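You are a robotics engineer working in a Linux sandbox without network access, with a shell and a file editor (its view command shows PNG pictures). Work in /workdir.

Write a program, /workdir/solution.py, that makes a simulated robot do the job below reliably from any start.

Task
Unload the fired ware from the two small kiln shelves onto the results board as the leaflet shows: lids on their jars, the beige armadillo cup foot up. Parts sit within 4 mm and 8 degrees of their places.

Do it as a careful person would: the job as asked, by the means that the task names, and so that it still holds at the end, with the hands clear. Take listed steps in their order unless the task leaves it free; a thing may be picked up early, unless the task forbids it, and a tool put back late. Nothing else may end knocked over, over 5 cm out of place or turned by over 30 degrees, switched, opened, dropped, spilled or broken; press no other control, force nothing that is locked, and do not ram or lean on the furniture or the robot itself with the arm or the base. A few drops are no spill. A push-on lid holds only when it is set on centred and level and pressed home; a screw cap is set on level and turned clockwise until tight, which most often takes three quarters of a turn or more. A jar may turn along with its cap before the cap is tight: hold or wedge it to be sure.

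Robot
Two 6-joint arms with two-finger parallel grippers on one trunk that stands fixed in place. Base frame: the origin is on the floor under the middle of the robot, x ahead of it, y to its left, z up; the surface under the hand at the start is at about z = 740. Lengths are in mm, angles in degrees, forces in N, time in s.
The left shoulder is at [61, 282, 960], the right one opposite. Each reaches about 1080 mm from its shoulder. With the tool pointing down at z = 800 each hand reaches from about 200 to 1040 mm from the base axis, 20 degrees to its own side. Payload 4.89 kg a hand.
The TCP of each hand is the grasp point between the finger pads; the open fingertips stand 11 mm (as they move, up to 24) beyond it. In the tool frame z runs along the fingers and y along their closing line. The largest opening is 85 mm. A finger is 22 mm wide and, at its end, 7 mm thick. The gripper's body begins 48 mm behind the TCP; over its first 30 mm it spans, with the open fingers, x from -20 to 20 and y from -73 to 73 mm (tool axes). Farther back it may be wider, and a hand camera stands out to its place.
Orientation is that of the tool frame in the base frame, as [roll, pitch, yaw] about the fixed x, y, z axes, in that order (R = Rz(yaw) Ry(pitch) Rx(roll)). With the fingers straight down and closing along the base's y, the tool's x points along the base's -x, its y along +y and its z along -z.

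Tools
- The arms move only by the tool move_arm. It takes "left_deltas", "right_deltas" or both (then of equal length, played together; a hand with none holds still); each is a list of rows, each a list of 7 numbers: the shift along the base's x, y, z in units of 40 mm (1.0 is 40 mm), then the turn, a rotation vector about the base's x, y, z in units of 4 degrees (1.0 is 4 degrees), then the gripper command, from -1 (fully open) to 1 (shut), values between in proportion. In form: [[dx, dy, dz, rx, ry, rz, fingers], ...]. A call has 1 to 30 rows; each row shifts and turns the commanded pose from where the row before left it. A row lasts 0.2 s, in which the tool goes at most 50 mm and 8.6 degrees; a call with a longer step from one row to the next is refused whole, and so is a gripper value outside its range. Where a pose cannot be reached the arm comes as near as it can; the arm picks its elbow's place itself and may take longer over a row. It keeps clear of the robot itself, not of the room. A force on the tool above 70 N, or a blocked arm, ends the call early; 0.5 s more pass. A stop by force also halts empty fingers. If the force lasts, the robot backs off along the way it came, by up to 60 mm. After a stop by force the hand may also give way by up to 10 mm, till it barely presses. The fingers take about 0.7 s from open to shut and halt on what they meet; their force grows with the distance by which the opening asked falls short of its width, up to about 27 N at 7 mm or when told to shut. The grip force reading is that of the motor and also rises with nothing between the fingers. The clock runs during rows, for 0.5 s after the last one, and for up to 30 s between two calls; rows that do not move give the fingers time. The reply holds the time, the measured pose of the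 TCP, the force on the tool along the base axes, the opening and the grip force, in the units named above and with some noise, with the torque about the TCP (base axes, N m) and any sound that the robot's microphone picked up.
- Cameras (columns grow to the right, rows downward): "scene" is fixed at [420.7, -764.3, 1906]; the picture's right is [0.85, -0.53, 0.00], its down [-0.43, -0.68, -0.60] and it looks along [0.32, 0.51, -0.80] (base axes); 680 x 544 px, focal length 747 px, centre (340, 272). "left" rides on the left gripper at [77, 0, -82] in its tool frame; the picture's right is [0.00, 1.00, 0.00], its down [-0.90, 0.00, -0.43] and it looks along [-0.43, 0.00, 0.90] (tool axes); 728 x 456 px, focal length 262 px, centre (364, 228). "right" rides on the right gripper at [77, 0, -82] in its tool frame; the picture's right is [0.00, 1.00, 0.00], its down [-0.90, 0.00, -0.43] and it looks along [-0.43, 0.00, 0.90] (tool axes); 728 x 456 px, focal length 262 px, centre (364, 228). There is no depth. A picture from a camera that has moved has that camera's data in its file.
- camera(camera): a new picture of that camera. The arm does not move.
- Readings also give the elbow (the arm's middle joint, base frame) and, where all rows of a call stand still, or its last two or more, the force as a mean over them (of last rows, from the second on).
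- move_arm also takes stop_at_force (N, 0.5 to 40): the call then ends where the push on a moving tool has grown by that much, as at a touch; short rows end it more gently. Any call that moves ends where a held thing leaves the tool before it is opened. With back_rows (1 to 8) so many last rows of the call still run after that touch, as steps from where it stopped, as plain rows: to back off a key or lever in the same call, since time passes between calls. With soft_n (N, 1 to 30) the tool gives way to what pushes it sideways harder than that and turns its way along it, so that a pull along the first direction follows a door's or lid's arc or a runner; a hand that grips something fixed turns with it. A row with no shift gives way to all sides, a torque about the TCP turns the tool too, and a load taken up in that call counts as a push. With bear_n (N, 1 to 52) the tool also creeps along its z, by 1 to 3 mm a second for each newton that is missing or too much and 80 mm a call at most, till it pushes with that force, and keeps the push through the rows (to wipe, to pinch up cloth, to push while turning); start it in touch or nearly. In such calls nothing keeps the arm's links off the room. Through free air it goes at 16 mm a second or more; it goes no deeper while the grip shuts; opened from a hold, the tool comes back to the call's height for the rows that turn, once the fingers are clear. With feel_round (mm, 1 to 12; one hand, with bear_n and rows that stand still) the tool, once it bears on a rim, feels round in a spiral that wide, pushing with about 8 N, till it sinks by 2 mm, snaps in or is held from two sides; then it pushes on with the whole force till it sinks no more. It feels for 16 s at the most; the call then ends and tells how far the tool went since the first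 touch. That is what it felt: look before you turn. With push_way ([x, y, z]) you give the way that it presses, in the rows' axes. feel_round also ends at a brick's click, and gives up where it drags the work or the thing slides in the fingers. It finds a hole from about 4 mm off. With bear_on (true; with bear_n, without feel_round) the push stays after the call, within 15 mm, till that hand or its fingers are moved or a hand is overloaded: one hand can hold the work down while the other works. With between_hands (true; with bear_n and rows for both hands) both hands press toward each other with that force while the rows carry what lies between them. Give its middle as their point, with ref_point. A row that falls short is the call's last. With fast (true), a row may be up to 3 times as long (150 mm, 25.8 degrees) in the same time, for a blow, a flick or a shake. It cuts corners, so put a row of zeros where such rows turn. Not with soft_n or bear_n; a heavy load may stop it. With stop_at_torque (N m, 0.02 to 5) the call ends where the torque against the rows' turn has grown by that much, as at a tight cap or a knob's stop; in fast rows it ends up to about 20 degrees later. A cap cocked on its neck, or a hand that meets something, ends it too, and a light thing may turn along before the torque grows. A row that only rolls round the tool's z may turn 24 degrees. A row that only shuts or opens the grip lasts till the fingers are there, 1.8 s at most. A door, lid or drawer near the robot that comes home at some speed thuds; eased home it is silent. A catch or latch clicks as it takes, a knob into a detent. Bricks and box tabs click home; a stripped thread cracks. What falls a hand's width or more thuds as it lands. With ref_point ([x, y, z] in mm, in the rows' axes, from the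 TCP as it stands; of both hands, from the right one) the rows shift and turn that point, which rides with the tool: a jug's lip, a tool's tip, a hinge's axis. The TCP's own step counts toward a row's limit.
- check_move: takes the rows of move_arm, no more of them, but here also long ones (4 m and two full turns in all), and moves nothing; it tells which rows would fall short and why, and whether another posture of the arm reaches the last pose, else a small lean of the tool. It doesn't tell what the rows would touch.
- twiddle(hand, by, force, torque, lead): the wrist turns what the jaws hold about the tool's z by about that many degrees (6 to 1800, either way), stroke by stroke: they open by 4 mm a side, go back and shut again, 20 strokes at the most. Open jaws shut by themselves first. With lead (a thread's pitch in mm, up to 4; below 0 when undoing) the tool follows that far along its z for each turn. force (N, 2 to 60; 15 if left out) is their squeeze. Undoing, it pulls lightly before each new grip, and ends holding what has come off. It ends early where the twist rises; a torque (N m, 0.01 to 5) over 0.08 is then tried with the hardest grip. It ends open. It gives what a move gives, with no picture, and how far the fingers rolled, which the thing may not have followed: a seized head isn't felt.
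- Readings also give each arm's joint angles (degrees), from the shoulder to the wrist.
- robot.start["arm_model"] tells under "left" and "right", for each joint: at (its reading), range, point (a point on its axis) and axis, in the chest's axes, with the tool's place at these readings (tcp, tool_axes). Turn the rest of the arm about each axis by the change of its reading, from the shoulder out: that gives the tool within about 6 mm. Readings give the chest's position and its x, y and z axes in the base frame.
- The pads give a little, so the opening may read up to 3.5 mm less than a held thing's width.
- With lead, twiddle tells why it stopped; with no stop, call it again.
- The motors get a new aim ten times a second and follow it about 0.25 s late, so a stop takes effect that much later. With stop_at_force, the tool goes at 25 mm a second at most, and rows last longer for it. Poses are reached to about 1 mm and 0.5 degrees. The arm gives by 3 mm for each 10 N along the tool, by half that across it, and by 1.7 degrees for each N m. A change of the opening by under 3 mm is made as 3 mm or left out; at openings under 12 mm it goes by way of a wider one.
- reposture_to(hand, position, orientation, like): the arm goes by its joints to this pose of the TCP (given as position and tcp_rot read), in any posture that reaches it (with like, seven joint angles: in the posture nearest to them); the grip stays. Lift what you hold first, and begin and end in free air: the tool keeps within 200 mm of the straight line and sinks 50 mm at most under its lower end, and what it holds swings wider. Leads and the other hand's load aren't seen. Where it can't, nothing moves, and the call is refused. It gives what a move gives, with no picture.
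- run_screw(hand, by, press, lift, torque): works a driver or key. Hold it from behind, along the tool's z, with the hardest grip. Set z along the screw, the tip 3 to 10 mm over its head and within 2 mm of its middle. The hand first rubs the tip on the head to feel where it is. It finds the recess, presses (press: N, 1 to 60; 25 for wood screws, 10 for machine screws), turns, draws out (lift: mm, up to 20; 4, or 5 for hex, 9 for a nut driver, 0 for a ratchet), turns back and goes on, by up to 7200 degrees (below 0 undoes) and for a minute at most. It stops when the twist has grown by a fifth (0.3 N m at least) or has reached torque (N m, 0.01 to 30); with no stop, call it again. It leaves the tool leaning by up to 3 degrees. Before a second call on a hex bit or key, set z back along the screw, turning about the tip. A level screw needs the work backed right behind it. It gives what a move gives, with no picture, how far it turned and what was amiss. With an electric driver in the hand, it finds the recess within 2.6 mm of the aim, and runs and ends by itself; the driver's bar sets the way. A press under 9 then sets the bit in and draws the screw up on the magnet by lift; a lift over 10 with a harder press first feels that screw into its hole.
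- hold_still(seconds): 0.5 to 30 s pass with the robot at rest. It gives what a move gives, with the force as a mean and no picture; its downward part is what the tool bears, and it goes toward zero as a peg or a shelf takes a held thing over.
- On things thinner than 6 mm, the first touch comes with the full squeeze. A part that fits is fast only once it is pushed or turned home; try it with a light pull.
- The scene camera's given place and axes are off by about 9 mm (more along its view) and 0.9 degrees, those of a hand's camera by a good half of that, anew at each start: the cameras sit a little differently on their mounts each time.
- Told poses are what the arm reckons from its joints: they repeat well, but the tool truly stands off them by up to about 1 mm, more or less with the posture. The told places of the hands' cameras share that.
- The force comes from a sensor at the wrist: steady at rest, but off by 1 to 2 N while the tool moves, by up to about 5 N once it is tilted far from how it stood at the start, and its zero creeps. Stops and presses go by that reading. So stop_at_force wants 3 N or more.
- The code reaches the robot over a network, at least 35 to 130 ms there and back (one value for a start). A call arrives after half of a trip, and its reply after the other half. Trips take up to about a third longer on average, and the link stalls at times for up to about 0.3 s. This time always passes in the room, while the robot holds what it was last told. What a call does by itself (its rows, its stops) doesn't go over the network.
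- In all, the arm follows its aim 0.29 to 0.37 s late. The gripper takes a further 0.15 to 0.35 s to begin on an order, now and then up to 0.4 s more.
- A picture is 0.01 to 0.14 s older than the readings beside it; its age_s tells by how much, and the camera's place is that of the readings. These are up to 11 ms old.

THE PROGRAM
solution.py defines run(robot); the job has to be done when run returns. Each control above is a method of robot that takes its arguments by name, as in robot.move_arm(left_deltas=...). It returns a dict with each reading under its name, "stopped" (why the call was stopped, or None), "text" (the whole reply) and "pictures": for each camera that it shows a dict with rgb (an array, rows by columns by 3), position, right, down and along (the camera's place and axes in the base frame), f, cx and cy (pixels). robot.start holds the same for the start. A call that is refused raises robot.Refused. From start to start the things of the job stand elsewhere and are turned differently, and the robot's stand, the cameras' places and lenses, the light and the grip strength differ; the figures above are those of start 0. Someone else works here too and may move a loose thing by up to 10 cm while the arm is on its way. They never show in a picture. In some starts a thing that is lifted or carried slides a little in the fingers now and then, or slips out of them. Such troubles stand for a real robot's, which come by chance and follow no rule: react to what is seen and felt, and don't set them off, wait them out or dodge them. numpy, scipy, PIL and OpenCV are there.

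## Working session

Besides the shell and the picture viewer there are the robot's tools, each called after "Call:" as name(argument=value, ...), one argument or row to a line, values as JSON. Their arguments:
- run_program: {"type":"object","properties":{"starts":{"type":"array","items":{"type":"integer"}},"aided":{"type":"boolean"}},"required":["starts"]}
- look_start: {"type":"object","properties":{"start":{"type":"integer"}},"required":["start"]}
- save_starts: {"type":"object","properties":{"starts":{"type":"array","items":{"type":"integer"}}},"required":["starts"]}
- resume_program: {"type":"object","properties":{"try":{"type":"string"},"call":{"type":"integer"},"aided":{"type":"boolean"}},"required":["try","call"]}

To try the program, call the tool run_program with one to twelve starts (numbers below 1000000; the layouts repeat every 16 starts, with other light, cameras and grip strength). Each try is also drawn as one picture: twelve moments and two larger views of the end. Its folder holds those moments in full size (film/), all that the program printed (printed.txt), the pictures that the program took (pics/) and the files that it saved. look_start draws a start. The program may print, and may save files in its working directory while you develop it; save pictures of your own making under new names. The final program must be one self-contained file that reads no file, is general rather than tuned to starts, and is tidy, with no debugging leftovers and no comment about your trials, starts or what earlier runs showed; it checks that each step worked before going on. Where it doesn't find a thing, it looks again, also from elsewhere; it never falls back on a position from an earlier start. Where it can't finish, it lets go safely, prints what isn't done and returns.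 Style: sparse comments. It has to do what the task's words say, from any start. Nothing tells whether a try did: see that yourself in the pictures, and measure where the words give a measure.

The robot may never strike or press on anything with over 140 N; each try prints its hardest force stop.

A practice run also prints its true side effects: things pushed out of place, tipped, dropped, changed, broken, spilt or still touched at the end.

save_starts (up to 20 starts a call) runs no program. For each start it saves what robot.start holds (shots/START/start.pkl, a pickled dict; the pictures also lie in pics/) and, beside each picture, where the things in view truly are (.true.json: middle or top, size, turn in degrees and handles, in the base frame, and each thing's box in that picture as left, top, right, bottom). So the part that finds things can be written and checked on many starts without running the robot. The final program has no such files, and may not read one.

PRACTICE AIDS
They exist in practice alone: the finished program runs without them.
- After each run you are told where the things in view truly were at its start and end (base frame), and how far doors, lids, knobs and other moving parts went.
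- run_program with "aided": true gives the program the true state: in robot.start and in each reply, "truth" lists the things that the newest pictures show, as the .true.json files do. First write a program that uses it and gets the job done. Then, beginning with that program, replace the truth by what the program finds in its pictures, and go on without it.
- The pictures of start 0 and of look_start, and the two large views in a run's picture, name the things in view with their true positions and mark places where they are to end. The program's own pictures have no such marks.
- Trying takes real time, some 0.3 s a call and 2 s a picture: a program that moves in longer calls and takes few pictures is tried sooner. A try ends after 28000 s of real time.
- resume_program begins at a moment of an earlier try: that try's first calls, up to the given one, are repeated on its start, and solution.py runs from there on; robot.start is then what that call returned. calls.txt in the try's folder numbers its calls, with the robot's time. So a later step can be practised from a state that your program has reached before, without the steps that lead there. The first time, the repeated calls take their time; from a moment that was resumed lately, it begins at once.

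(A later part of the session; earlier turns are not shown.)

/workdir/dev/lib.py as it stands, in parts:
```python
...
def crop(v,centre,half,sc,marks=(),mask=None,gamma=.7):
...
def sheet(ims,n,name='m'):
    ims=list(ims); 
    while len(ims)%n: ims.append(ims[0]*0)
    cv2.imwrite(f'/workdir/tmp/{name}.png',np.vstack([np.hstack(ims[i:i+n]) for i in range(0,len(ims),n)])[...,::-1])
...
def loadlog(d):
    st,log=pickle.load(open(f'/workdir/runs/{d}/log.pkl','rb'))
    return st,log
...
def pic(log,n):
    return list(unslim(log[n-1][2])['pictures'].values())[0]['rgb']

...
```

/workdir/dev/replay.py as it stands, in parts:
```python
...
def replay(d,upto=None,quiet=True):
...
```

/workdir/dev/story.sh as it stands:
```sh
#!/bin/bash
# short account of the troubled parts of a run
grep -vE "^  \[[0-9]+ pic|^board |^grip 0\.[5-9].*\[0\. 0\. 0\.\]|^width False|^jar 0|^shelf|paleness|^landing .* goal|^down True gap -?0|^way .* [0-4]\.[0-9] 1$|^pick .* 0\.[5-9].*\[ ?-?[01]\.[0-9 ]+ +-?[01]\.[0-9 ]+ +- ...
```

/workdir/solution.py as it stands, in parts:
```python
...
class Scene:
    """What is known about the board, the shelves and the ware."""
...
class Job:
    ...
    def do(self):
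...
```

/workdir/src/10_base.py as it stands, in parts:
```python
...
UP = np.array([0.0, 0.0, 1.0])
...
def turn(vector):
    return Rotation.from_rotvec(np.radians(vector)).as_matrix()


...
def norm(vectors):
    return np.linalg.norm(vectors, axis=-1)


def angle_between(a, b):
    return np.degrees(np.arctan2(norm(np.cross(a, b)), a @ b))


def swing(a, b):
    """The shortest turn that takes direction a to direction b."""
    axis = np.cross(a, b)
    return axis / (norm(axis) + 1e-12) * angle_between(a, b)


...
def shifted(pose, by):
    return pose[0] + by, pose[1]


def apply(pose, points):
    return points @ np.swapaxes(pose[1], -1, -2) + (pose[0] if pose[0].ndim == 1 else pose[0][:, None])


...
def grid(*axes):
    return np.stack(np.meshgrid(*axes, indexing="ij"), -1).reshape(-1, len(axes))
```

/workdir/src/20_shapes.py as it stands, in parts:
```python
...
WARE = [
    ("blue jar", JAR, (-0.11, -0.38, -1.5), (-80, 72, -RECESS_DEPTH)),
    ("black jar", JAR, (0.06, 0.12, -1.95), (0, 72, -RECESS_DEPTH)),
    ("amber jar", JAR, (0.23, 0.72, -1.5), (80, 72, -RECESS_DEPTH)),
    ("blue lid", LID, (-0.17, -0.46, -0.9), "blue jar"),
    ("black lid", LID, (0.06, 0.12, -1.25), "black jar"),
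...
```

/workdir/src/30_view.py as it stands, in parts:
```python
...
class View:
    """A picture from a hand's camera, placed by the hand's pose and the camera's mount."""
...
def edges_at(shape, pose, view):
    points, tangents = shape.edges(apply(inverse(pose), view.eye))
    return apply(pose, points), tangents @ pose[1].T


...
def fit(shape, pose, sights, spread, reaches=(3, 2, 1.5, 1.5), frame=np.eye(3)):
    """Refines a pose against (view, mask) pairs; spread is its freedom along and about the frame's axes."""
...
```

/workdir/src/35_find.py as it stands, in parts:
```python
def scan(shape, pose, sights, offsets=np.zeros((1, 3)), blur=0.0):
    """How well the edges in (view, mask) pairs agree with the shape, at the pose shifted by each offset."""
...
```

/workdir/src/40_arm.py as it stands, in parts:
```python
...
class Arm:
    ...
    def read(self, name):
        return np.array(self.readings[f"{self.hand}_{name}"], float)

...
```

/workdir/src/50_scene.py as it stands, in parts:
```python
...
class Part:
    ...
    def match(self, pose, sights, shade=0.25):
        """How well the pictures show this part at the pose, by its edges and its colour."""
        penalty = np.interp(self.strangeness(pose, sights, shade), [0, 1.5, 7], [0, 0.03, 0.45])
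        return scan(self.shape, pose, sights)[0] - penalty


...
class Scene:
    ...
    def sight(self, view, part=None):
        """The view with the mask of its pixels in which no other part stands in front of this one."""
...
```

```bash
cd /workdir && for s in 0 4 6 8 11 13; do echo "== $s"; grep -B7 -A9 "left the tool" runs/015_start$s/notes.txt | grep -vE "^board|^  \[[0-9]+ pic|=====|TROUBLE|^weak" | cut -c1-130; done
```

```text
== 0
way black lid left 5.4 7
pick black lid 0.82 [876.1 231.  765. ] [-0.3 -0.2 -0. ]
width False 20.4 [-2.9  0.8  1.2]
landing black lid goal 2.0
  [115 TEXT ['stopped in row 6 (left hand): the held thing left the tool; the commanded pose is now the measured one']]
after slip 0.0 [869.8 214.3 921.7]
SEARCH black lid [876.7 219.1 872.3]
   hunt black lid 0.73 [874.3 222.7 780.7] [ 0. -0.  1.]
--
way dark ring left 2.0 1
pick dark ring 0.80 [925.5 294.5 765. ] [-0.1  0.1 -0. ]
width False 35.9 [-2.   1.   0.5]
landing dark ring goal 1.4
  [454 TEXT ['stopped in row 6 (left hand): the held thing left the tool; the commanded pose is now the measured one']]
after slip 0.0 [923.6 292.1 892.2]
SEARCH dark ring [925.3 293.3 863.3]
   hunt dark ring 0.81 [928.1 290.1 772.5] [-0. -0.  1.]
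== 4
jar 0.80 [930.2  81.6 754. ] [-0.5 -0.6 -0. ]
grip 0.80 [0. 0. 0.] [0. 0. 0.]
grip 0.80 [0. 0. 0.] [0. 0. 0.]
  [112 TEXT ['stopped in row 3 (right hand): the held thing left the tool; the commanded pose is now the measured one']]
after slip 0.0 [916.1  79.3 865.3]
SEARCH blue lid [933.8  81.7 819.2]
== 6
way black jar right 4.4 1
pick black jar 0.87 [ 901.7 -240.3  765. ] [-0.8 -0.5  0. ]
width False 53.2 [-0.6  0.2  0.3]
landing black jar goal 3.1
  [66 TEXT ['stopped in row 5 (right hand): the held thing left the tool; the commanded pose is now the measured one']]
after slip 0.0 [ 899.5 -235.4  931.8]
SEARCH black jar [ 901.8 -240.2  884.5]
   hunt black jar 0.83 [ 903.7 -240.1  792.6] [-0. -0.  1.]
--
way amber lid left 3.1 1
pick amber lid 0.76 [734.4 486.7 765. ] [ 0.6 -0.8 -0. ]
width False 20.5 [-0.2  1.9  0.2]
landing amber lid goal 1.0
  [160 TEXT ['stopped in row 6 (left hand): the held thing left the tool; the commanded pose is now the measured one']]
after slip 0.0 [732.6 477.7 921.7]
SEARCH amber lid [735.5 481.7 872.5]
   hunt amber lid 0.82 [719.1 486.6 780.7] [0. 0. 1.]
== 8
way black jar right 6.9 6
pick black jar 0.86 [ 978.1 -288.5  765. ] [-0.3 -0.7  0. ]
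width False 52.5 [0.9 0.8 0. ]
landing black jar goal 3.2
  [66 TEXT ['heard: thud', 'stopped in row 7 (right hand): the held thing left the tool; the commanded pose is now the measured on
after slip 0.0 [ 974.3 -277.4  930.8]
SEARCH black jar [ 978.9 -280.9  884.9]
   hunt black jar 0.48 [1074.9 -325.2  767.8] [ 0. -0. -1.]
== 11
way amber lid left 5.2 6
pick amber lid 0.66 [778.7 406.2 765. ] [-0.   0.2 -0. ]
width False 19.5 [0.  1.  4.4]
landing amber lid goal 1.8
  [129 TEXT ['heard: thud', 'stopped in row 9 (left hand): the held thing left the tool; the commanded pose is now the measured on
after slip 0.0 [779.5 298.3 923. ]
SEARCH amber lid [785.5 303.4 873.1]
   hunt amber lid 0.40 [698.3 287.5 780.7] [-0.  0.  1.]
--
grip 0.70 [ 0.8  0.  -2. ] [ 0.1 -3.   0.1]
jar 0.81 [ 868.8 -144.7  754. ] [-1.1  0.4 -0. ]
grip 0.74 [-1.  -0.   1.7] [0.2 1.1 0.2]
  [176 TEXT ['stopped in row 5 (right hand): the held thing left the tool; the commanded pose is now the measured one']]
after slip 0.0 [ 860.5 -139.1  867.1]
SEARCH amber lid [ 869.1 -144.2  817.3]
   hunt amber lid 0.45 [963.9 -40.1 755.8] [ 0. -0.  1.]
== 13
placed black lid 0.79 [-0.1  1.  -0.8] tilt 0.3
way amber lid left 3.6 1
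pick amber lid 0.70 [730.7 430.2 765. ] [ 0.4  0.2 -0. ]
width False 20.4 [2.  0.  0.6]
  [189 TEXT ['stopped in row 4 (left hand): the held thing left the tool; the commanded pose is now the measured one']]
after slip 0.0 [727.3 426.2 833.9]
SEARCH amber lid [731.  430.3 785.2]
   hunt amber lid 0.80 [733.6 427.2 780.7] [0. 0. 1.]
```

```bash
cd /workdir && for s in 0 3 7; do echo "== $s"; grep -B6 -A14 "fingers missed" runs/015_start$s/notes.txt | grep -vE "^board|^weak" | cut -c1-130; done
```

```text
== 0
===== amber lid 310.3
way amber lid left 7.5 7
  [141 pic left]
pick amber lid 0.81 [785.8 364.5 765. ] [-0.1  0.3 -0. ]
width False 0.0 [-1.1  1.1  0.1]
TROUBLE the fingers missed it
===== amber lid 325.3
SEARCH amber lid [785.8 364.5 765. ]
  [147 pic left]
  [149 pic left]
  [151 pic left]
   hunt amber lid 0.82 [773.4 300.  780.7] [ 0. -0.  1.]
way amber lid left 8.1 7
  [153 pic left]
pick amber lid 0.84 [773.1 299.6 765. ] [-0.3 -0.4 -0. ]
width False 20.7 [-1.8  1.   0.5]
  [156 pic left]
landing amber lid [787.4 -92.  762. ] 1.2
  [159 TEXT ['heard: thud']]
== 3
placed amber jar 0.69 [ 0.3  0.2 -0.6] tilt 1.5
===== blue lid 210.7
way blue lid right 2.7 1
  [94 pic right]
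pick blue lid 0.80 [ 796.1 -430.9  765. ] [-0.2  0.2 -0. ]
width False 0.0 [-0.3  0.2  0.2]
TROUBLE the fingers missed it
===== blue lid 224.4
SEARCH blue lid [ 796.1 -430.9  765. ]
  [100 pic right]
  [102 pic right]
  [104 pic right]
   hunt blue lid 0.80 [ 848.7 -432.9  780.7] [0. 0. 1.]
way blue lid right 3.0 1
  [106 pic right]
pick blue lid 0.78 [ 848.6 -432.8  765. ] [-0.1  0.1 -0. ]
width False 20.4 [-0.1  0.   0.5]
  [109 pic right]
landing blue lid goal 0.8
  [112 pic right]
grip 0.96 [0. 0. 0.] [0. 0. 0.]
== 7
placed blue lid 0.76 [-0.1 -0.1 -0.4] tilt 0.3
===== black lid 231.9
way black lid left 1.1 1
  [108 pic left]
pick black lid 0.87 [853.1 263.6 765. ] [ 0.2 -0.3 -0. ]
width False 0.0 [1.3 0.5 0.3]
TROUBLE the fingers missed it
===== black lid 249.7
SEARCH black lid [853.1 263.6 765. ]
  [114 pic left]
  [116 pic left]
  [118 pic left]
   hunt black lid 0.77 [823.4 269.3 780.7] [ 0. -0.  1.]
way black lid left 1.2 1
  [120 pic left]
pick black lid 0.88 [823.2 269.7 765. ] [-0.2  0.4 -0. ]
width False 20.7 [ 1.2 -0.3 -0.2]
  [123 pic left]
landing black lid goal 0.0
  [126 pic left]
```

```bash
cd /workdir && export OMP_NUM_THREADS=1; cat > tmp/c1.py <<'EOF'
exec(open('/workdir/dev/replay.py').read())
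ims=[]
for d,n,h in (('015_start4',112,'right'),('015_start11',176,'right')):
    st,log=loadlog(d)
    for k in range(n-8,n+2):
        nm,kw,r=log[k-1]
        if nm=='camera':
            T=[(t['name'][-3:],np.round(t['centre'],1).tolist(),t['tilt']) for t in r['truth'] if 'lid' in t['name']]
            print(k,nm,T); ims.append(pic(log,k)[100:456,184:544]); continue
        rows=np.array(kw[h+'_deltas']) if h+'_deltas' in kw else None
        print(k,r['t'],r[h+'_position'],r[h+'_tcp_rot'],r[h+'_contact_force'],r[h+'_torque'],r[h+'_gripper_width'],r[h+'_finger_force'],len(rows))
    print(np.array(log[n-1][1][h+'_deltas'])[:8]*[40,40,40,4,4,4,1]); print(log[n-1][2]['text'][:900])
sheet(ims,4)
EOF
python3 tmp/c1.py
```

```text
104 camera [('lid', [872.0, -439.0, 781.0], 0), ('lid', [867.0, 310.0, 781.0], 0)]
105 241.5 [865.7, -432.5, 834.1] [-179.6, -34.9, -48.2] [0.4, -0.8, -0.7] [0.08, 0.09, 0.02] 20.0 40.9 4
106 247.4 [873.9, 74.5, 920.7] [-179.7, -34.6, 6.7] [-1.0, 0.1, 0.4] [0.07, 0.04, 0.05] 19.2 41.5 25
107 camera [('lid', [883.0, 76.0, 887.0], 3), ('lid', [867.0, 310.0, 781.0], 0)]
108 250.0 [921.5, 79.8, 920.5] [-179.1, -34.0, 6.2] [-1.0, -0.4, 0.5] [0.12, 0.03, 0.08] 19.2 41.8 8
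109 camera [('lid', [930.0, 81.0, 886.0], 3), ('lid', [867.0, 310.0, 781.0], 0)]
110 252.0 [921.8, 79.8, 866.4] [-179.1, -34.0, 6.3] [-1.3, -0.4, 0.8] [0.12, 0.04, 0.08] 19.2 42.0 5
111 camera [('lid', [931.0, 81.0, 833.0], 3), ('lid', [867.0, 310.0, 781.0], 0)]
112 253.4 [916.1, 79.3, 865.2] [-179.0, -44.7, 6.7] [-1.4, -0.2, 1.2] [0.11, 0.09, 0.07] 0.0 33.7 24
113 254.7 [916.1, 79.3, 865.3] [-179.1, -44.7, 6.7] [-1.5, -0.4, 1.1] [0.14, 0.07, 0.08] 0.0 33.5 3
[[-2.06 -0.33 -0.42  0.46 -3.71  0.02  1.  ]
 [-4.12 -0.67 -0.85  0.92 -7.41  0.02  1.  ]
 [-2.06 -0.33 -0.42  0.46 -3.71  0.01  1.  ]
 [ 0.    0.    0.    0.    0.    0.    1.  ]
 [-0.25 -0.03 -1.75 -0.    0.    0.    1.  ]
 [-0.5  -0.06 -3.5  -0.   -0.    0.    1.  ]
 [-0.25 -0.03 -1.75 -0.    0.    0.    1.  ]
 [ 0.    0.    0.    0.    0.    0.    1.  ]]
t: 253.4
left_position: [620.2, 399.5, 1019.7]
left_tcp_rot: [-179.9, -20.1, 25.1]
left_contact_force: [1.0, -1.1, 0.8]
left_torque: [0.12, 0.17, 0.09]
left_gripper_width: 65.3
left_finger_force: 0.0
left_joint angles: [-9.4, 3.0, 0.0, 112.8, 135.2, 95.4, -165.1]
left_elbow: [82.7, 417.1, 1384.1]
right_position: [916.1, 79.3, 865.2]
right_tcp_rot: [-179.0, -44.7, 6.7]
right_contact_force: [-1.4, -0.2, 1.2]
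right_torque: [0.11, 0.09, 0.07]
right_gripper_width: 0.0
right_finger_force: 33.7
right_joint angles: [25.4, 67.4, 0.0, 45.9, 156.6, 102.1, -166.5]
right_elbow: [410.9, -245.0, 1123.1]
right joints allow a turn about the tool's z of: [340.0, 0.0]
chest position: [-0.2, 0.0, 960.1]
chest axes: [[1.0, 0.0, 0.0], [0.0, 1.0, 0.0], [0.0, 0.0, 1.0]]
stopped in row 3 (right hand): the held thing left the tool; the commanded pose is now the measured oneTraceback (most recent call last):
  File "/workdir/tmp/c1.py", line 11, in <module>
    print(k,r['t'],r[h+'_position'],r[h+'_tcp_rot'],r[h+'_contact_force'],r[h+'_torque'],r[h+'_gripper_width'],r[h+'_finger_force'],len(rows))
                                                                                                                                    ~~~^^^^^^
TypeError: object of type 'NoneType' has no len()
```

```bash
cd /workdir && export OMP_NUM_THREADS=1; cat > tmp/c2.py <<'EOF'
exec(open('/workdir/dev/replay.py').read())
import re,os
rows=[]
for d in sorted(os.listdir('runs')):
    if d[:3] not in ('012','014','015'): continue
    st,log=loadlog(d); L=open(f'runs/{d}/notes.txt').read().splitlines()
    cur=None
    for i,l in enumerate(L):
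        if l.startswith('pick'): name=' '.join(l.split()[1:3])
        m=re.match(r'\s*\[(\d+) pic (\w+)',l)
        if m and L[i-1].startswith(('width','taken')):
            n=int(m[1]); h=m[2]; r=[x[2] for x in log[:n] if x[0]!='camera'][-1]
            R=Rotation.from_euler('xyz',r[h+'_tcp_rot'],degrees=True).as_matrix()
            ws=[]; end='ok'
            for k in range(n,len(log)):
                nm,kw,r2=log[k]
                if nm=='move_arm' and h+'_deltas' in kw:
                    if kw[h+'_deltas'][-1][6]<0.99: break
                    if 'left the tool' in (r2['stopped'] or ''): end='SLIP call+%d t+%.1f'%(k-n,r2['t']-r['t']); break
                    ws.append(r2[h+'_gripper_width'])
            rows.append((name.split()[1],round(np.degrees(np.arccos(-R[2,2]))),r[h+'_gripper_width'],min(ws or [0]),r[h+'_finger_force'],end,d,L[i-1][:5]))
import collections
for r in rows:
    if r[5]!='ok': print(r)
print(collections.Counter(r[0] for r in rows))
for lean in range(0,60,5):
    q=[r for r in rows if r[0]=='lid' and abs(r[1]-lean)<=2]
    if q: print(lean,len(q),'slips',sum(r[5]!='ok' for r in q),'w0',np.mean([r[2] for r in q]).round(1),'wmin',np.sort([r[3] for r in q])[:6])
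EOF
python3 tmp/c2.py
```

```text
('vase', 20, 32.4, 32.4, 32.2, 'SLIP call+1 t+4.5', '012_start20', 'width')
('lid', 35, 20.4, 20.4, 26.2, 'SLIP call+1 t+3.6', '015_start0', 'width')
('ring', 15, 35.9, 35.9, 26.5, 'SLIP call+1 t+3.1', '015_start0', 'width')
('lid', 35, 19.5, 19.5, 38.7, 'SLIP call+1 t+4.2', '015_start11', 'width')
('lid', 58, 19.2, 19.2, 38.8, 'SLIP call+4 t+10.4', '015_start11', 'taken')
('lid', 25, 20.4, 0, 21.7, 'SLIP call+0 t+1.5', '015_start13', 'width')
('lid', 35, 20.0, 19.2, 41.4, 'SLIP call+7 t+13.6', '015_start4', 'width')
('jar', 30, 53.2, 53.2, 29.4, 'SLIP call+1 t+3.0', '015_start6', 'width')
('lid', 25, 20.5, 20.5, 29.7, 'SLIP call+1 t+3.2', '015_start6', 'width')
('jar', 35, 52.5, 52.5, 32.5, 'SLIP call+1 t+3.8', '015_start8', 'width')
Counter({'cup': 193, 'ring': 139, 'lid': 121, 'jar': 109, 'vase': 84, 'pack': 33})
15 40 slips 0 w0 21.4 wmin [19.9 19.9 20.  20.  20.1 20.3]
20 27 slips 0 w0 20.6 wmin [20.3 20.3 20.3 20.4 20.4 20.4]
25 22 slips 2 w0 20.5 wmin [ 0.  19.5 19.9 20.  20.  20.3]
30 12 slips 0 w0 20.5 wmin [19.5 19.9 20.  20.4 20.4 20.4]
35 19 slips 3 w0 20.3 wmin [19.2 19.5 19.8 20.  20.1 20.1]
```

```bash
cd /workdir && dev/story.sh 015_start0 | sed -n '/teal vase/,$p' | head -100; echo; echo ==== 7;  dev/story.sh 015_start7 | sed -n '/beige cup/,$p' | head -70
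```

```text
===== teal vase 453.5
  [223 TEXT ['heard: thud']]
DROPPED teal vase [ 943.5 -285.2  917.8]
TROUBLE it has slipped
===== teal vase 474.0
after slip 0.0 [ 940.8 -282.7  962.4]
===== teal vase 477.1
SEARCH teal vase [ 943.5 -285.2  877.3]
   hunt teal vase 0.75 [ 947.4 -358.1  805.7] [ 0. -0.  1.]
===== green cup 511.5
===== rust cup 541.2
  [269 TEXT ['heard: thud']]
DROPPED rust cup [866.2 147.9 899.6]
TROUBLE it has slipped
===== rust cup 564.1
after slip 0.0 [866.2 147.5 913.9]
===== rust cup 567.2
SEARCH rust cup [866.2 147.5 878. ]
   hunt rust cup 0.39 [881.9 176.4 784.1] [-0.4 -0.2  0.9]
   hunt rust cup 0.37 [882.2 175.8 783.6] [-0.4 -0.1  0.9]
   hunt rust cup 0.37 [863.1  -2.5 776.2] [-0. -0.  1.]
   hunt rust cup 0.37 [863.1  -2.5 776.2] [-0. -0.  1.]
===== red cup 858.7
===== beige cup 900.5
way beige cup right 1.0 None
meeting 29.8 [802.3 -53.  842.5] [ 0.6  0.7 -0.3]
taken False 58.1 [3.5 3.  0.6] [ 1.7 -0.9 -1. ]
===== cream ring 967.2
===== yellow ring 998.5
pick yellow ring 0.86 [831.4 298.  765. ] [ 2.7  0.4 -0. ]
===== orange ring 1028.4
===== dark ring 1056.5
  [454 TEXT ['stopped in row 6 (left hand): the held thing left the tool; the commanded pose is now the measured one']]
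TROUBLE it has slipped
===== dark ring 1073.8
after slip 0.0 [923.6 292.1 892.2]
===== dark ring 1076.9
SEARCH dark ring [925.3 293.3 863.3]
   hunt dark ring 0.81 [928.1 290.1 772.5] [-0. -0.  1.]
   hunt rust cup 0.45 [880.  175.  782.4] [ 0.3 -0.3  0.9]
   hunt rust cup 0.44 [880.7 172.4 783.4] [0.1 1.  0.3]
   hunt rust cup 0.38 [881.1 174.6 781.1] [ 0.1 -0.3  0.9]
===== cone pack 1125.2
===== rust cup 1169.3
SEARCH rust cup [866.2 147.5 878. ]
   hunt rust cup 0.39 [882.3 175.7 783.7] [-0.4 -0.2  0.9]
   hunt rust cup 0.39 [881.9 176.  784.4] [-0.4 -0.1  0.9]
   hunt rust cup 0.37 [882.1 171.8 783.9] [-0.2  1.   0.2]
   hunt rust cup 0.53 [880.6 178.3 786.5] [ 0.1 -1.  -0. ]
way rust cup left 24.3 13
pick rust cup 0.68 [878.1 201.3 786.8] [-0.3  1.  -0.2]
TROUBLE it cannot be set down as it is held
===== rust cup 1271.7
landing rust cup [831.  378.5 792.3] 6.1
down True gap 2.0 [-0.5  0.6  0.2] 57.7
===== rust cup 1284.5
SEARCH rust cup [831.  378.5 792.3]
   hunt rust cup 0.35 [844.  504.3 762.2] [-0. -0.  1.]
   hunt rust cup 0.49 [842.7 509.8 762.1] [ 0.   0.1 -1. ]
way rust cup left 1.5 None
pick rust cup 0.47 [843.  510.  784.4] [0.6 3.1 0.4]
meeting 27.6 [800.9 -30.4 865.2] [ 0.7 -0.7 -0.3]
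taken False 57.4 [ 1.1 -0.4  0.6] [-0.8  2.3  2.1]

==== 7
===== beige cup 494.6
way beige cup right 1.0 None
meeting 24.5 [698.8 -33.1 859.5] [ 0.4  0.9 -0.2]
DROPPED beige cup [702.3 -20.2 932.9]
TROUBLE it has slipped
===== beige cup 525.0
after slip 0.0 [698.6 -33.3 930.3]
===== beige cup 528.1
SEARCH beige cup [708.    0.4 938.5]
   hunt beige cup 0.57 [720.6 -20.  785.5] [-0.5 -0.8  0.4]
way beige cup None inf 10
CLEAR rust cup
landing rust cup [727.6 285.1 765. ] 0.7
===== rust cup 587.6
CLEAR yellow ring
landing yellow ring [957.6 375.5 765. ] 0.0
===== rust cup 612.5
TROUBLE there is no room to grasp it
===== beige cup 612.5
way beige cup None inf 10
CLEAR red cup
landing red cup [ 937.2 -365.7  765. ] 0.0
===== red cup 648.4
CLEAR beige cup
pick beige cup 0.50 [733.2  -6.3 776.3] [ 1.4 -2.7  0.1]
landing beige cup [754.4 420.9 782.8] 0.1
down True gap -2.8 [1.4 0.2 0.5] 57.1
===== red cup 681.6
===== beige cup 708.8
way beige cup left 16.0 10
pick beige cup 0.75 [753.  425.5 781.4] [ 0.6  1.3 -1. ]
landing beige cup [819.8 363.6 809.3] 6.7
grip 0.64 [-0.4 -0.3  0.9] [-0.1 -0.   0.1]
TROUBLE the board has moved
===== beige cup 756.2
===== cream ring 785.8
  [381 TEXT ['heard: thud']]
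DROPPED cream ring [ 774.3 -438.4  870.8]
TROUBLE it has slipped
===== cream ring 806.5
after slip 0.0 [ 773.9 -437.4  891.7]
===== cream ring 809.5
SEARCH cream ring [ 774.3 -438.1  863.4]
   hunt cream ring 0.71 [ 781.7 -492.   772.5] [0. 0. 1.]
===== yellow ring 845.4
===== orange ring 874.7
===== dark ring 903.2
===== cone pack 931.8
===== rust cup 975.1
```

```bash
cd /workdir && dev/story.sh 015_start3 | sed -n '/beige cup/,$p' | head -150
```

```text
===== beige cup 474.5
way beige cup right 1.1 None
meeting 24.7 [731.7 -18.9 843.2] [-0.4  0.8 -0.5]
DROPPED beige cup [728.1  -5.  843.1]
TROUBLE it has slipped
===== beige cup 505.3
after slip 0.0 [731.3 -18.9 842.6]
===== beige cup 508.5
SEARCH beige cup [721.7  15.7 841.3]
   hunt beige cup 0.47 [749.5 -15.1 783.3] [-0.4  0.8 -0.3]
way beige cup None inf 11
CLEAR red cup
landing red cup [ 857.9 -303.2  765. ] 0.4
===== red cup 572.4
CLEAR orange ring
landing orange ring [ 753.1 -396.9  765. ] 0.4
  [268 TEXT ['heard: thud']]
DROPPED orange ring [ 752.8 -395.   871.7]
TROUBLE it has slipped
===== orange ring 591.8
after slip 0.0 [ 753.1 -393.5  892.2]
===== red cup 594.9
SEARCH orange ring [ 752.8 -394.9  864.2]
   hunt orange ring 0.86 [ 750.1 -387.5  772.5] [-0.  0.  1.]
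CLEAR teal vase
landing teal vase [ 723.  -307.8  765. ] 0.0
weak beige cup 0.39 shown 0.74
===== teal vase 633.9
===== red cup 656.5
CLEAR teal vase
landing teal vase [ 723.  -307.8  765. ] 0.0
weak beige cup 0.28 shown 0.78
===== teal vase 681.6
===== red cup 703.9
CLEAR teal vase
landing teal vase [ 723.  -307.8  765. ] 0.0
weak beige cup 0.33 shown 0.78
===== teal vase 729.1
===== red cup 751.5
CLEAR teal vase
landing teal vase [ 723.  -307.8  765. ] 0.0
weak beige cup 0.39 shown 0.78
===== teal vase 776.1
===== red cup 798.5
CLEAR teal vase
landing teal vase [ 723.  -307.8  765. ] 0.0
weak beige cup 0.32 shown 0.77
===== teal vase 823.7
===== red cup 846.0
CLEAR teal vase
landing teal vase [ 723.  -307.8  765. ] 0.0
weak beige cup 0.38 shown 0.74
===== teal vase 871.5
pick teal vase 0.72 [ 723.3 -307.7  765. ] [-0. -0. -0.]
===== red cup 893.9
CLEAR teal vase
landing teal vase [ 723.  -307.8  765. ] 0.0
weak beige cup 0.26 shown 0.77
===== teal vase 919.2
===== red cup 941.5
CLEAR teal vase
landing teal vase [ 723.  -307.8  765. ] 0.0
weak beige cup 0.36 shown 0.78
===== teal vase 966.6
===== beige cup 988.8
way beige cup None inf 8
CLEAR rust cup
weak beige cup 0.29 shown 0.90
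pick rust cup 0.66 [790.5  24.1 754. ] [ 1.6  2.  -0. ]
landing rust cup [795.5 310.4 765. ] 0.7
===== rust cup 1021.9
CLEAR beige cup
pick beige cup 0.30 [759.2 -33.1 789.7] [-0.5 -0.4 -1.2]
landing beige cup [675.9 418.1 801. ] 0.5
down True gap -7.5 [ 0.8 -0.6  1.1] 57.6
placed beige cup 0.47 [ 5.3  5.4 -0.5] tilt 2.7
===== rust cup 1049.6
===== beige cup 1074.6
way beige cup left 8.0 8
pick beige cup 0.46 [684.  421.8 799.4] [ 2.2 -1.8  0.4]
grip 0.44 [0. 0. 0.] [0. 0. 0.]
down True gap 11.8 [1.4 0.3 0.5] 57.6
down True gap 11.3 [ 1.1  0.2 -0.5] 57.6
TROUBLE it does not go home
===== beige cup 1108.3
landing beige cup [795.5 310.4 809.3] 3.5
down True gap 11.3 [0.6 0.4 1.7] 57.6
===== beige cup 1122.7
pick beige cup 0.49 [789.5 304.6 809.3] [-0.8 -1.3  0. ]
===== beige cup 1149.9
pick beige cup 0.38 [ 757.3 -132.6  798.3] [ 4.9  2.7 -0. ]
TROUBLE it is not where it was
===== beige cup 1159.8
SEARCH beige cup [ 752.4 -135.3  798.3]
   hunt beige cup 0.73 [ 758.6 -135.6  784.2] [-0. -0.  1.]
way beige cup right 1.0 None
pick beige cup 0.52 [ 764.3 -133.8  762. ] [6.  1.8 0. ]
TROUBLE it has moved
===== beige cup 1176.7
way beige cup right 1.0 None
pick beige cup 0.49 [ 764.4 -134.2  762. ] [-0.1 -0.2  0. ]
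meeting 24.0 [732.  -19.3 842.3] [-0.5  0.8 -0.4]
grip 0.48 [0. 0. 0.] [0. 0. 0.]
taken False 57.6 [1.6 3.4 0.2] [-0.3 -4.4  0.7]
grip 0.54 [-3.4 -0.   2.6] [ 0.1 -0.6  0. ]
down False gap -3.8 [-0.3  0.3 -1.1] 57.6
placed beige cup 0.46 [ 0.1  0.3 -0.2] tilt 3.3
===== cream ring 1234.0
===== yellow ring 1265.8
===== orange ring 1295.0
===== dark ring 1323.6
===== cone pack 1352.7
===== red cup 1397.2
```

```bash
cd /workdir && export OMP_NUM_THREADS=1; mkdir -p tmp/src_v3 tmp/combs && cp src/*.py tmp/src_v3/ && cat > dev/combs_make.py <<'EOF'
import sys,pickle
d=sys.argv[1]
src=open(f'/workdir/runs/{d}/solution.py').read().split('_run = run')[0]
exec(src)
def unslim(r):
    r=dict(r)
    if r.get('pictures'): r['pictures']={c:{**p,'rgb':cv2.imdecode(p['rgb'],1)} for c,p in r['pictures'].items()}
    return r
class End(Exception): pass
class Replay:
    class Refused(Exception): pass
    def __init__(s):
        st,s.log=pickle.load(open(f'/workdir/runs/{d}/log.pkl','rb')); s.start=unslim(st); s.n=0
    def __getattr__(s,name):
        def call(**kw):
            if s.n>=min(len(s.log),int(sys.argv[2])): raise End
            nm,k,r=s.log[s.n]; s.n+=1
            assert nm==name,(s.n,nm,name)
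            return unslim(r)
        return call
R=Replay(); job=Job(R); out=[]
_hunt=Scene.hunt
def hunt(self,spots,views,fallen=False):
    if fallen:
        ns=[k for k in range(R.n) if R.log[k][0]=='camera'][-len(views):]; h=R.log[ns[0]][1]['camera']
        rec=dict(run=d,n=R.n,hand=h,mount=job.arms[h].mount,white=job.arms[h].white,spots=spots,
            views=[(R.log[k][2]['pictures'][h],v.tool,v.width) for k,v in zip(ns,views)],truth=[R.log[k][2].get('truth') for k in ns],
            board=self.board,leaflet=self.leaflet,shelves=dict(self.shelves),rests={n:p.rests for n,p in self.parts.items()},last={n:p.last_pose for n,p in self.parts.items()})
    _hunt(self,spots,views,fallen)
    if fallen:
        rec['found']={n:p.rests for n,p in self.parts.items() if rec['rests'][n] is None}; out.append(rec)
Scene.hunt=hunt
try: job.do()
except End: pass
finally: pickle.dump(out,open(f'/workdir/tmp/combs/{d}.pkl','wb')); print(d,R.n,len(out))
EOF
(ls runs | grep ^015 | xargs -P2 -I{} python3 dev/combs_make.py {} 400 > tmp/combs.log 2>&1 &) ; sleep 560; cat tmp/combs.log | grep -v -e DROPPED -e slipped | tail
```

```text
teal vase: it is not where it was
015_start6 400 6
will drop ['amber lid', 'beige cup', 'cream ring']
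black lid: the fingers missed it
rust cup: there is no room to grasp it
beige cup: the board has moved
015_start7 400 4
will drop ['green cup', 'red cup', 'yellow ring']
amber jar: it is not where it was
015_start4 400 17
```

```bash
cd /workdir && export OMP_NUM_THREADS=1; sleep 30; grep ^015 tmp/combs.log; cat > dev/combs.py <<'EOF'
exec(open('/workdir/dev/lib.py').read())
TN={'jar':'spice jar','lid':'spice jar lid','vase':'posy vase','cup':'armadillo cup','ring':'draw ring','pack':'slumped cone pat'}
def cases(pat='*'):
    return [c for f in sorted(glob.glob(f'/workdir/tmp/combs/{pat}.pkl')) for c in pickle.load(open(f,'rb'))]
def setup(c):
    sc=Scene(); sc.board,sc.leaflet,sc.shelves=c['board'],c['leaflet'],c['shelves']
    for n,p in sc.parts.items(): p.rests=c['rests'][n]; p.last_pose=c['last'][n]
    views=[View({**p,'rgb':cv2.imdecode(p['rgb'],1)},t,c['mount'],w,c['white']) for p,t,w in c['views']]
    return sc,views
def true_of(c,name):
    "the true thing of that kind that no known part accounts for"
    T=[t for L in c['truth'] for t in (L or []) if t['name']==TN[name.split()[1]]]
    known=[apply(p,dict((w[0],w[1]) for w in WARE)[n].middle) for n,p in c['rests'].items() if p is not None and n.split()[1]==name.split()[1]]
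    T=[t for t in T if all(norm(np.array(t['centre'])-k)>12 for k in known)]
    return T[0] if T else None
EOF
cat > tmp/c3.py <<'EOF'
exec(open('/workdir/dev/combs.py').read())
SH=dict((w[0],w[1]) for w in WARE)
for i,c in enumerate(cases()):
    for n,f in c['found'].items():
        t=true_of(c,n); cen=c['spots'].mean(0)
        if t is not None and norm(np.array(t['centre'])[:2]-cen[:2])>165: continue
        if t is None and f is None and norm(c['last'][n][0][:2]-cen[:2])>20: continue
        print(i,c['run'][4:],c['n'],n,'true',t and (t['centre'],t['tilt']),'| found',f and (apply(f,SH[n].middle).round(0),round(angle_between(f[1][:,2],UP))))
print(t)
EOF
python3 tmp/c3.py
```

```text
015_start1 341 3
015_start11 400 5
015_start0 400 15
015_start12 400 3
015_start13 400 5
015_start2 400 3
015_start3 400 4
015_start5 390 3
015_start6 400 6
015_start7 400 4
015_start4 400 17
015_start8 400 4
0 start0 123 black lid true ([875.0, 223.0, 781.0], 0) | found (array([874., 223., 781.]), 0)
1 start0 151 amber lid true ([774.0, 300.0, 781.0], 0) | found (array([773., 300., 781.]), 0)
2 start0 168 amber lid true ([786.0, 292.0, 781.0], 0) | found (array([786., 292., 781.]), 0)
3 start0 232 teal vase true ([947.0, -358.0, 806.0], 0) | found (array([ 947., -358.,  806.]), 0)
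4 start0 278 rust cup true ([880.0, 179.0, 787.0], 92) | found None
5 start0 302 rust cup true ([880.0, 179.0, 787.0], 92) | found None
15 start1 228 beige cup true ([918.0, -343.0, 787.0], 0) | found (array([ 918., -343.,  787.]), 0)
16 start1 286 yellow ring true ([742.0, 62.0, 769.0], 0) | found (array([741.,  62., 770.]), 0)
17 start1 320 dark ring true None | found (array([734., -54., 769.]), 0)
18 start11 137 amber lid true ([703.0, 297.0, 782.0], 136) | found (array([703., 297., 782.]), 136)
19 start11 184 amber lid true ([957.0, -43.0, 765.0], 39) | found (array([957., -42., 765.]), 36)
20 start11 292 beige cup true ([983.0, -427.0, 787.0], 180) | found (array([ 982., -427.,  785.]), 179)
21 start11 354 orange ring true ([851.0, -427.0, 772.0], 0) | found (array([ 851., -427.,  772.]), 0)
22 start11 387 dark ring true None | found None
23 start12 61 blue jar true ([909.0, 128.0, 789.0], 26) | found (array([908., 128., 790.]), 25)
24 start12 156 amber lid true ([718.0, 370.0, 781.0], 0) | found (array([718., 370., 781.]), 0)
25 start12 317 cream ring true ([798.0, -394.0, 772.0], 0) | found (array([ 798., -394.,  773.]), 0)
26 start13 61 blue jar true ([930.0, 230.0, 766.0], 88) | found (array([930., 231., 767.]), 98)
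27 start13 100 black jar true ([974.0, -341.0, 792.0], 0) | found (array([ 974., -340.,  793.]), 0)
28 start13 119 black jar true ([882.0, -8.0, 785.0], 60) | found (array([882.,  -7., 785.]), 60)
29 start13 197 amber lid true ([734.0, 427.0, 781.0], 0) | found (array([734., 427., 781.]), 0)
30 start13 329 cream ring true ([782.0, -173.0, 769.0], 0) | found (array([ 782., -173.,  770.]), 0)
31 start2 61 blue jar true ([1039.0, 384.0, 791.0], 88) | found (array([1039.,  387.,  793.]), 94)
32 start2 278 red cup true ([837.0, 338.0, 787.0], 0) | found (array([836., 339., 787.]), 0)
33 start2 397 cone pack true None | found (array([ 722., -249.,  774.]), 0)
34 start3 78 black jar true ([856.0, -30.0, 781.0], 0) | found (array([857., -30., 782.]), 0)
35 start3 104 blue lid true ([849.0, -433.0, 781.0], 0) | found (array([ 849., -433.,  781.]), 0)
36 start3 245 beige cup true ([745.0, -5.0, 787.0], 66) | found (array([749., -15., 783.]), 110)
37 start3 277 orange ring true ([750.0, -387.0, 772.0], 0) | found (array([ 750., -387.,  772.]), 0)
38 start4 83 amber jar true ([936.0, -443.0, 792.0], 0) | found (array([ 936., -444.,  793.]), 0)
39 start4 121 blue lid true ([931.0, 69.0, 824.0], 0) | found None
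40 start4 145 blue lid true ([931.0, 69.0, 824.0], 0) | found None
50 start4 282 blue lid true ([931.0, 69.0, 824.0], 0) | found None
50 start4 282 green cup true ([802.0, -155.0, 787.0], 43) | found (array([ 801., -156.,  786.]), 44)
51 start4 329 blue lid true ([931.0, 69.0, 824.0], 0) | found None
51 start4 329 red cup true ([726.0, 145.0, 765.0], 66) | found None
52 start4 353 red cup true ([726.0, 145.0, 765.0], 66) | found None
54 start4 365 red cup true ([726.0, 145.0, 765.0], 66) | found (array([728., 148., 760.]), 71)
55 start5 76 black jar true ([930.0, -429.0, 792.0], 0) | found (array([ 930., -429.,  793.]), 0)
56 start5 189 teal vase true ([886.0, -486.0, 787.0], 97) | found (array([ 885., -488.,  785.]), 95)
57 start5 221 green cup true ([803.0, -127.0, 784.0], 0) | found (array([ 803., -128.,  784.]), 0)
58 start6 74 black jar true ([904.0, -240.0, 792.0], 0) | found (array([ 904., -240.,  793.]), 0)
59 start6 168 amber lid true ([720.0, 487.0, 781.0], 0) | found (array([719., 487., 781.]), 0)
60 start6 217 teal vase true ([859.0, -294.0, 806.0], 0) | found (array([ 860., -295.,  806.]), 0)
61 start6 225 teal vase true ([846.0, -359.0, 806.0], 0) | found (array([ 846., -359.,  806.]), 0)
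62 start6 271 rust cup true ([836.0, 114.0, 776.0], 0) | found (array([836., 114., 776.]), 0)
63 start6 345 yellow ring true ([781.0, 431.0, 772.0], 0) | found (array([781., 431., 772.]), 0)
64 start7 118 black lid true ([824.0, 270.0, 781.0], 0) | found (array([823., 269., 781.]), 0)
65 start7 151 amber lid true ([773.0, 173.0, 778.0], 0) | found (array([773., 173., 778.]), 0)
66 start7 261 beige cup true ([721.0, -19.0, 787.0], 66) | found (array([721., -20., 786.]), 65)
67 start7 390 cream ring true ([782.0, -492.0, 772.0], 0) | found (array([ 782., -492.,  773.]), 0)
68 start8 74 black jar true ([1075.0, -326.0, 767.0], 180) | found (array([1075., -325.,  768.]), 178)
69 start8 164 black lid true ([796.0, 278.0, 756.0], 0) | found (array([795., 278., 756.]), 0)
70 start8 197 amber lid true ([749.0, 508.0, 781.0], 0) | found (array([749., 508., 781.]), 0)
71 start8 344 yellow ring true ([770.0, 280.0, 747.0], 0) | found (array([769., 280., 748.]), 0)
{'name': 'draw ring', 'centre': [770.0, 280.0, 747.0], 'size': [36.0, 34.0, 15.0], 'yaw': -108.0, 'tilt': 0, 'foot_top_z': [740.0, 755.0]}
```

```bash
cd /workdir && export OMP_NUM_THREADS=1; cat > tmp/c4.py <<'EOF'
exec(open('/workdir/dev/combs.py').read())
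C=cases(); ims=[]
for i,p in ((4,(880,179,787)),(22,(739,-33,776)),(36,(745,-5,787)),(39,(931,69,824)),(51,(726,145,765)),(66,(721,-19,787))):
    sc,views=setup(C[i])
    for v in views: ims.append(crop(v,p,42,2.7))
sheet(ims,6)
EOF
python3 tmp/c4.py
```

```text
(no output)
```

View /workdir/tmp/m.png

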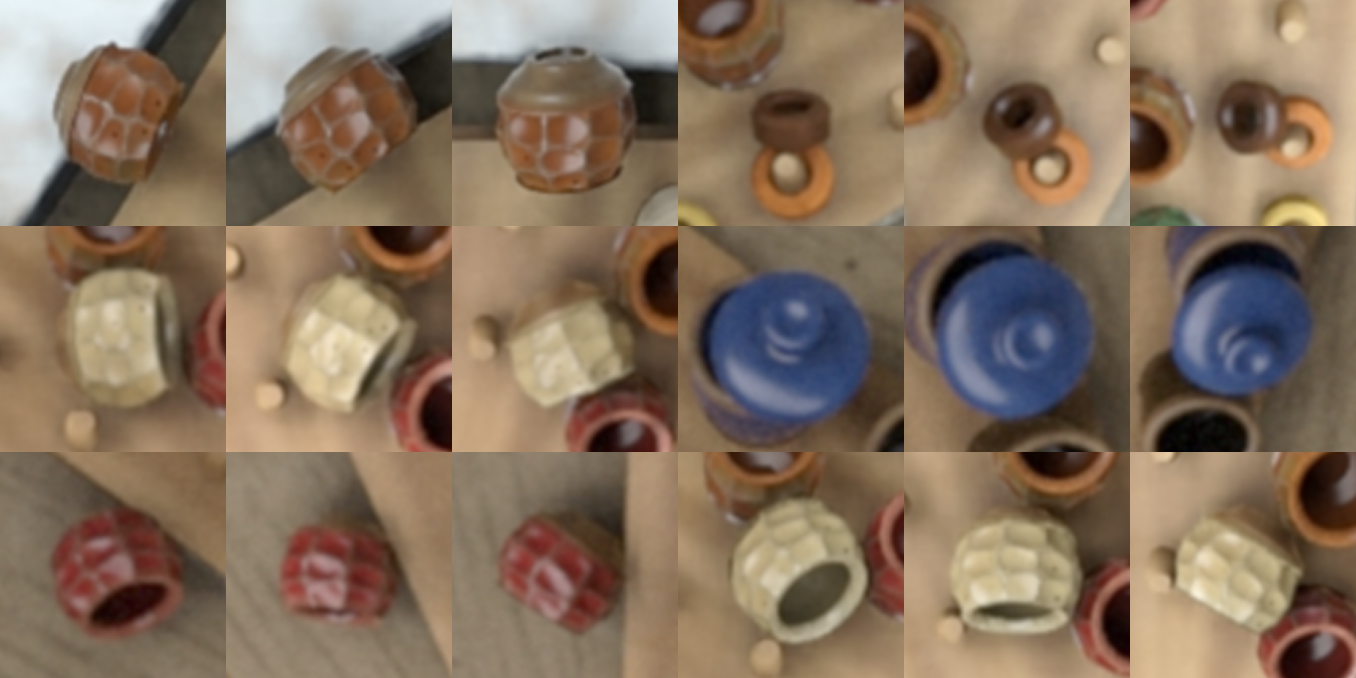

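```bash
cd /workdir && export OMP_NUM_THREADS=1; cat > tmp/c5.py <<'EOF'
exec(open('/workdir/dev/combs.py').read())
def directions(count):
    k=np.arange(count)+0.5; z=1-2*k/count; a=k*np.pi*(3-5**.5)
    return np.c_[np.sqrt(1-z*z)*np.cos(a),np.sqrt(1-z*z)*np.sin(a),z]
def anyhow(shape,middle,sights,n=150,blur=1.5,keep=12):
    offsets=grid(*[np.arange(-15,16,3)]*3); offsets=offsets[norm(offsets)<18]
    starts=[]
    for d in directions(n):
        axes=turn(swing(UP,d)); pose=(middle-axes@shape.middle,axes)
        s=scan(shape,pose,sights,offsets,blur); starts.append((s.max(),shifted(pose,offsets[s.argmax()])))
    starts.sort(key=lambda s:-s[0])
    return [fit(shape,p,sights,[4,4,4,10,10,10],(4,3,2,2,1.5)) for _,p in starts[:keep]]
C=cases(); ims=[]
for i,n,p in ((4,'rust cup',(881.9,176.4,784.1)),(22,'dark ring',(739,-33,778)),(22,'dark ring',(811.7,-34,771.9)),(22,'dark ring',(896,39.5,780.8)),(36,'beige cup',(749.5,-15.1,783.3)),(39,'blue lid',(934,67,809)),(51,'red cup',(727.4,142.8,761.8)),(66,'beige cup',(721,-19,787)),(26,'blue jar',(930,230,766)),(31,'blue jar',(1039,387,793))):
    sc,views=setup(C[i]); part=sc.parts[n]; t0=time.time()
    sights=[sc.sight(v) for v in views]
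    if i==39: sights=[(v,v.free) for v in views]
    P=anyhow(part.shape,np.array(p,float),sights); S=[part.match(q,sights,.5) for q in P]; t=true_of(C[i],n)
    print(i,n,t and (t['centre'],t['tilt']),'%.1fs'%(time.time()-t0),[(round(S[k],2),k,apply(P[k],part.shape.middle).round().tolist(),round(angle_between(P[k][1][:,2],UP))) for k in np.argsort(S)[::-1][[0,2,5]].tolist()])
    for v in views: ims.append(crop(v,p,42,2.7,[(edges_at(part.shape,P[np.argmax(S)],v)[0],(0,255,0))]))
sheet(ims,6)
EOF
python3 tmp/c5.py | sed 's/np.float64//g'
```

```text
4 rust cup ([880.0, 179.0, 787.0], 92) 2.5s [((0.55), 3, [880.0, 178.0, 786.0], 89), ((0.47), 4, [882.0, 175.0, 784.0], 26), ((0.45), 6, [882.0, 174.0, 783.0], 30)]
22 dark ring None 2.5s [((0.65), 0, [736.0, -31.0, 777.0], 134), ((0.65), 8, [736.0, -31.0, 776.0], 135), ((0.59), 6, [740.0, -33.0, 772.0], 153)]
22 dark ring None 2.5s [((0.24), 2, [816.0, -42.0, 760.0], 114), ((0.21), 5, [813.0, -51.0, 759.0], 66), ((0.15), 9, [805.0, -51.0, 770.0], 124)]
22 dark ring None 2.6s [((0.35), 4, [914.0, 37.0, 782.0], 51), ((0.31), 3, [911.0, 35.0, 788.0], 43), ((0.22), 6, [905.0, 28.0, 792.0], 137)]
36 beige cup ([745.0, -5.0, 787.0], 66) 2.8s [((0.54), 7, [750.0, -16.0, 788.0], 115), ((0.48), 5, [750.0, -10.0, 787.0], 110), ((0.42), 4, [751.0, -13.0, 788.0], 49)]
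39 blue lid ([931.0, 69.0, 824.0], 0) 3.1s [((0.67), 1, [930.0, 69.0, 823.0], 5), ((0.63), 5, [930.0, 70.0, 823.0], 8), ((0.54), 8, [931.0, 70.0, 819.0], 15)]
51 red cup ([726.0, 145.0, 765.0], 66) 2.8s [((0.41), 6, [728.0, 141.0, 761.0], 107), ((0.38), 8, [728.0, 143.0, 763.0], 138), ((0.36), 1, [727.0, 140.0, 758.0], 32)]
66 beige cup ([721.0, -19.0, 787.0], 66) 2.8s [((0.64), 0, [721.0, -20.0, 786.0], 66), ((0.49), 1, [719.0, -25.0, 784.0], 99), ((0.45), 7, [723.0, -26.0, 772.0], 79)]
26 blue jar ([930.0, 230.0, 766.0], 88) 3.1s [((0.59), 5, [930.0, 231.0, 767.0], 86), ((0.57), 2, [930.0, 235.0, 767.0], 149), ((0.51), 9, [932.0, 233.0, 758.0], 111)]
31 blue jar ([1039.0, 384.0, 791.0], 88) 3.2s [((0.76), 2, [1039.0, 387.0, 792.0], 94), ((0.69), 8, [1040.0, 387.0, 792.0], 81), ((0.57), 10, [1044.0, 393.0, 784.0], 144)]
```

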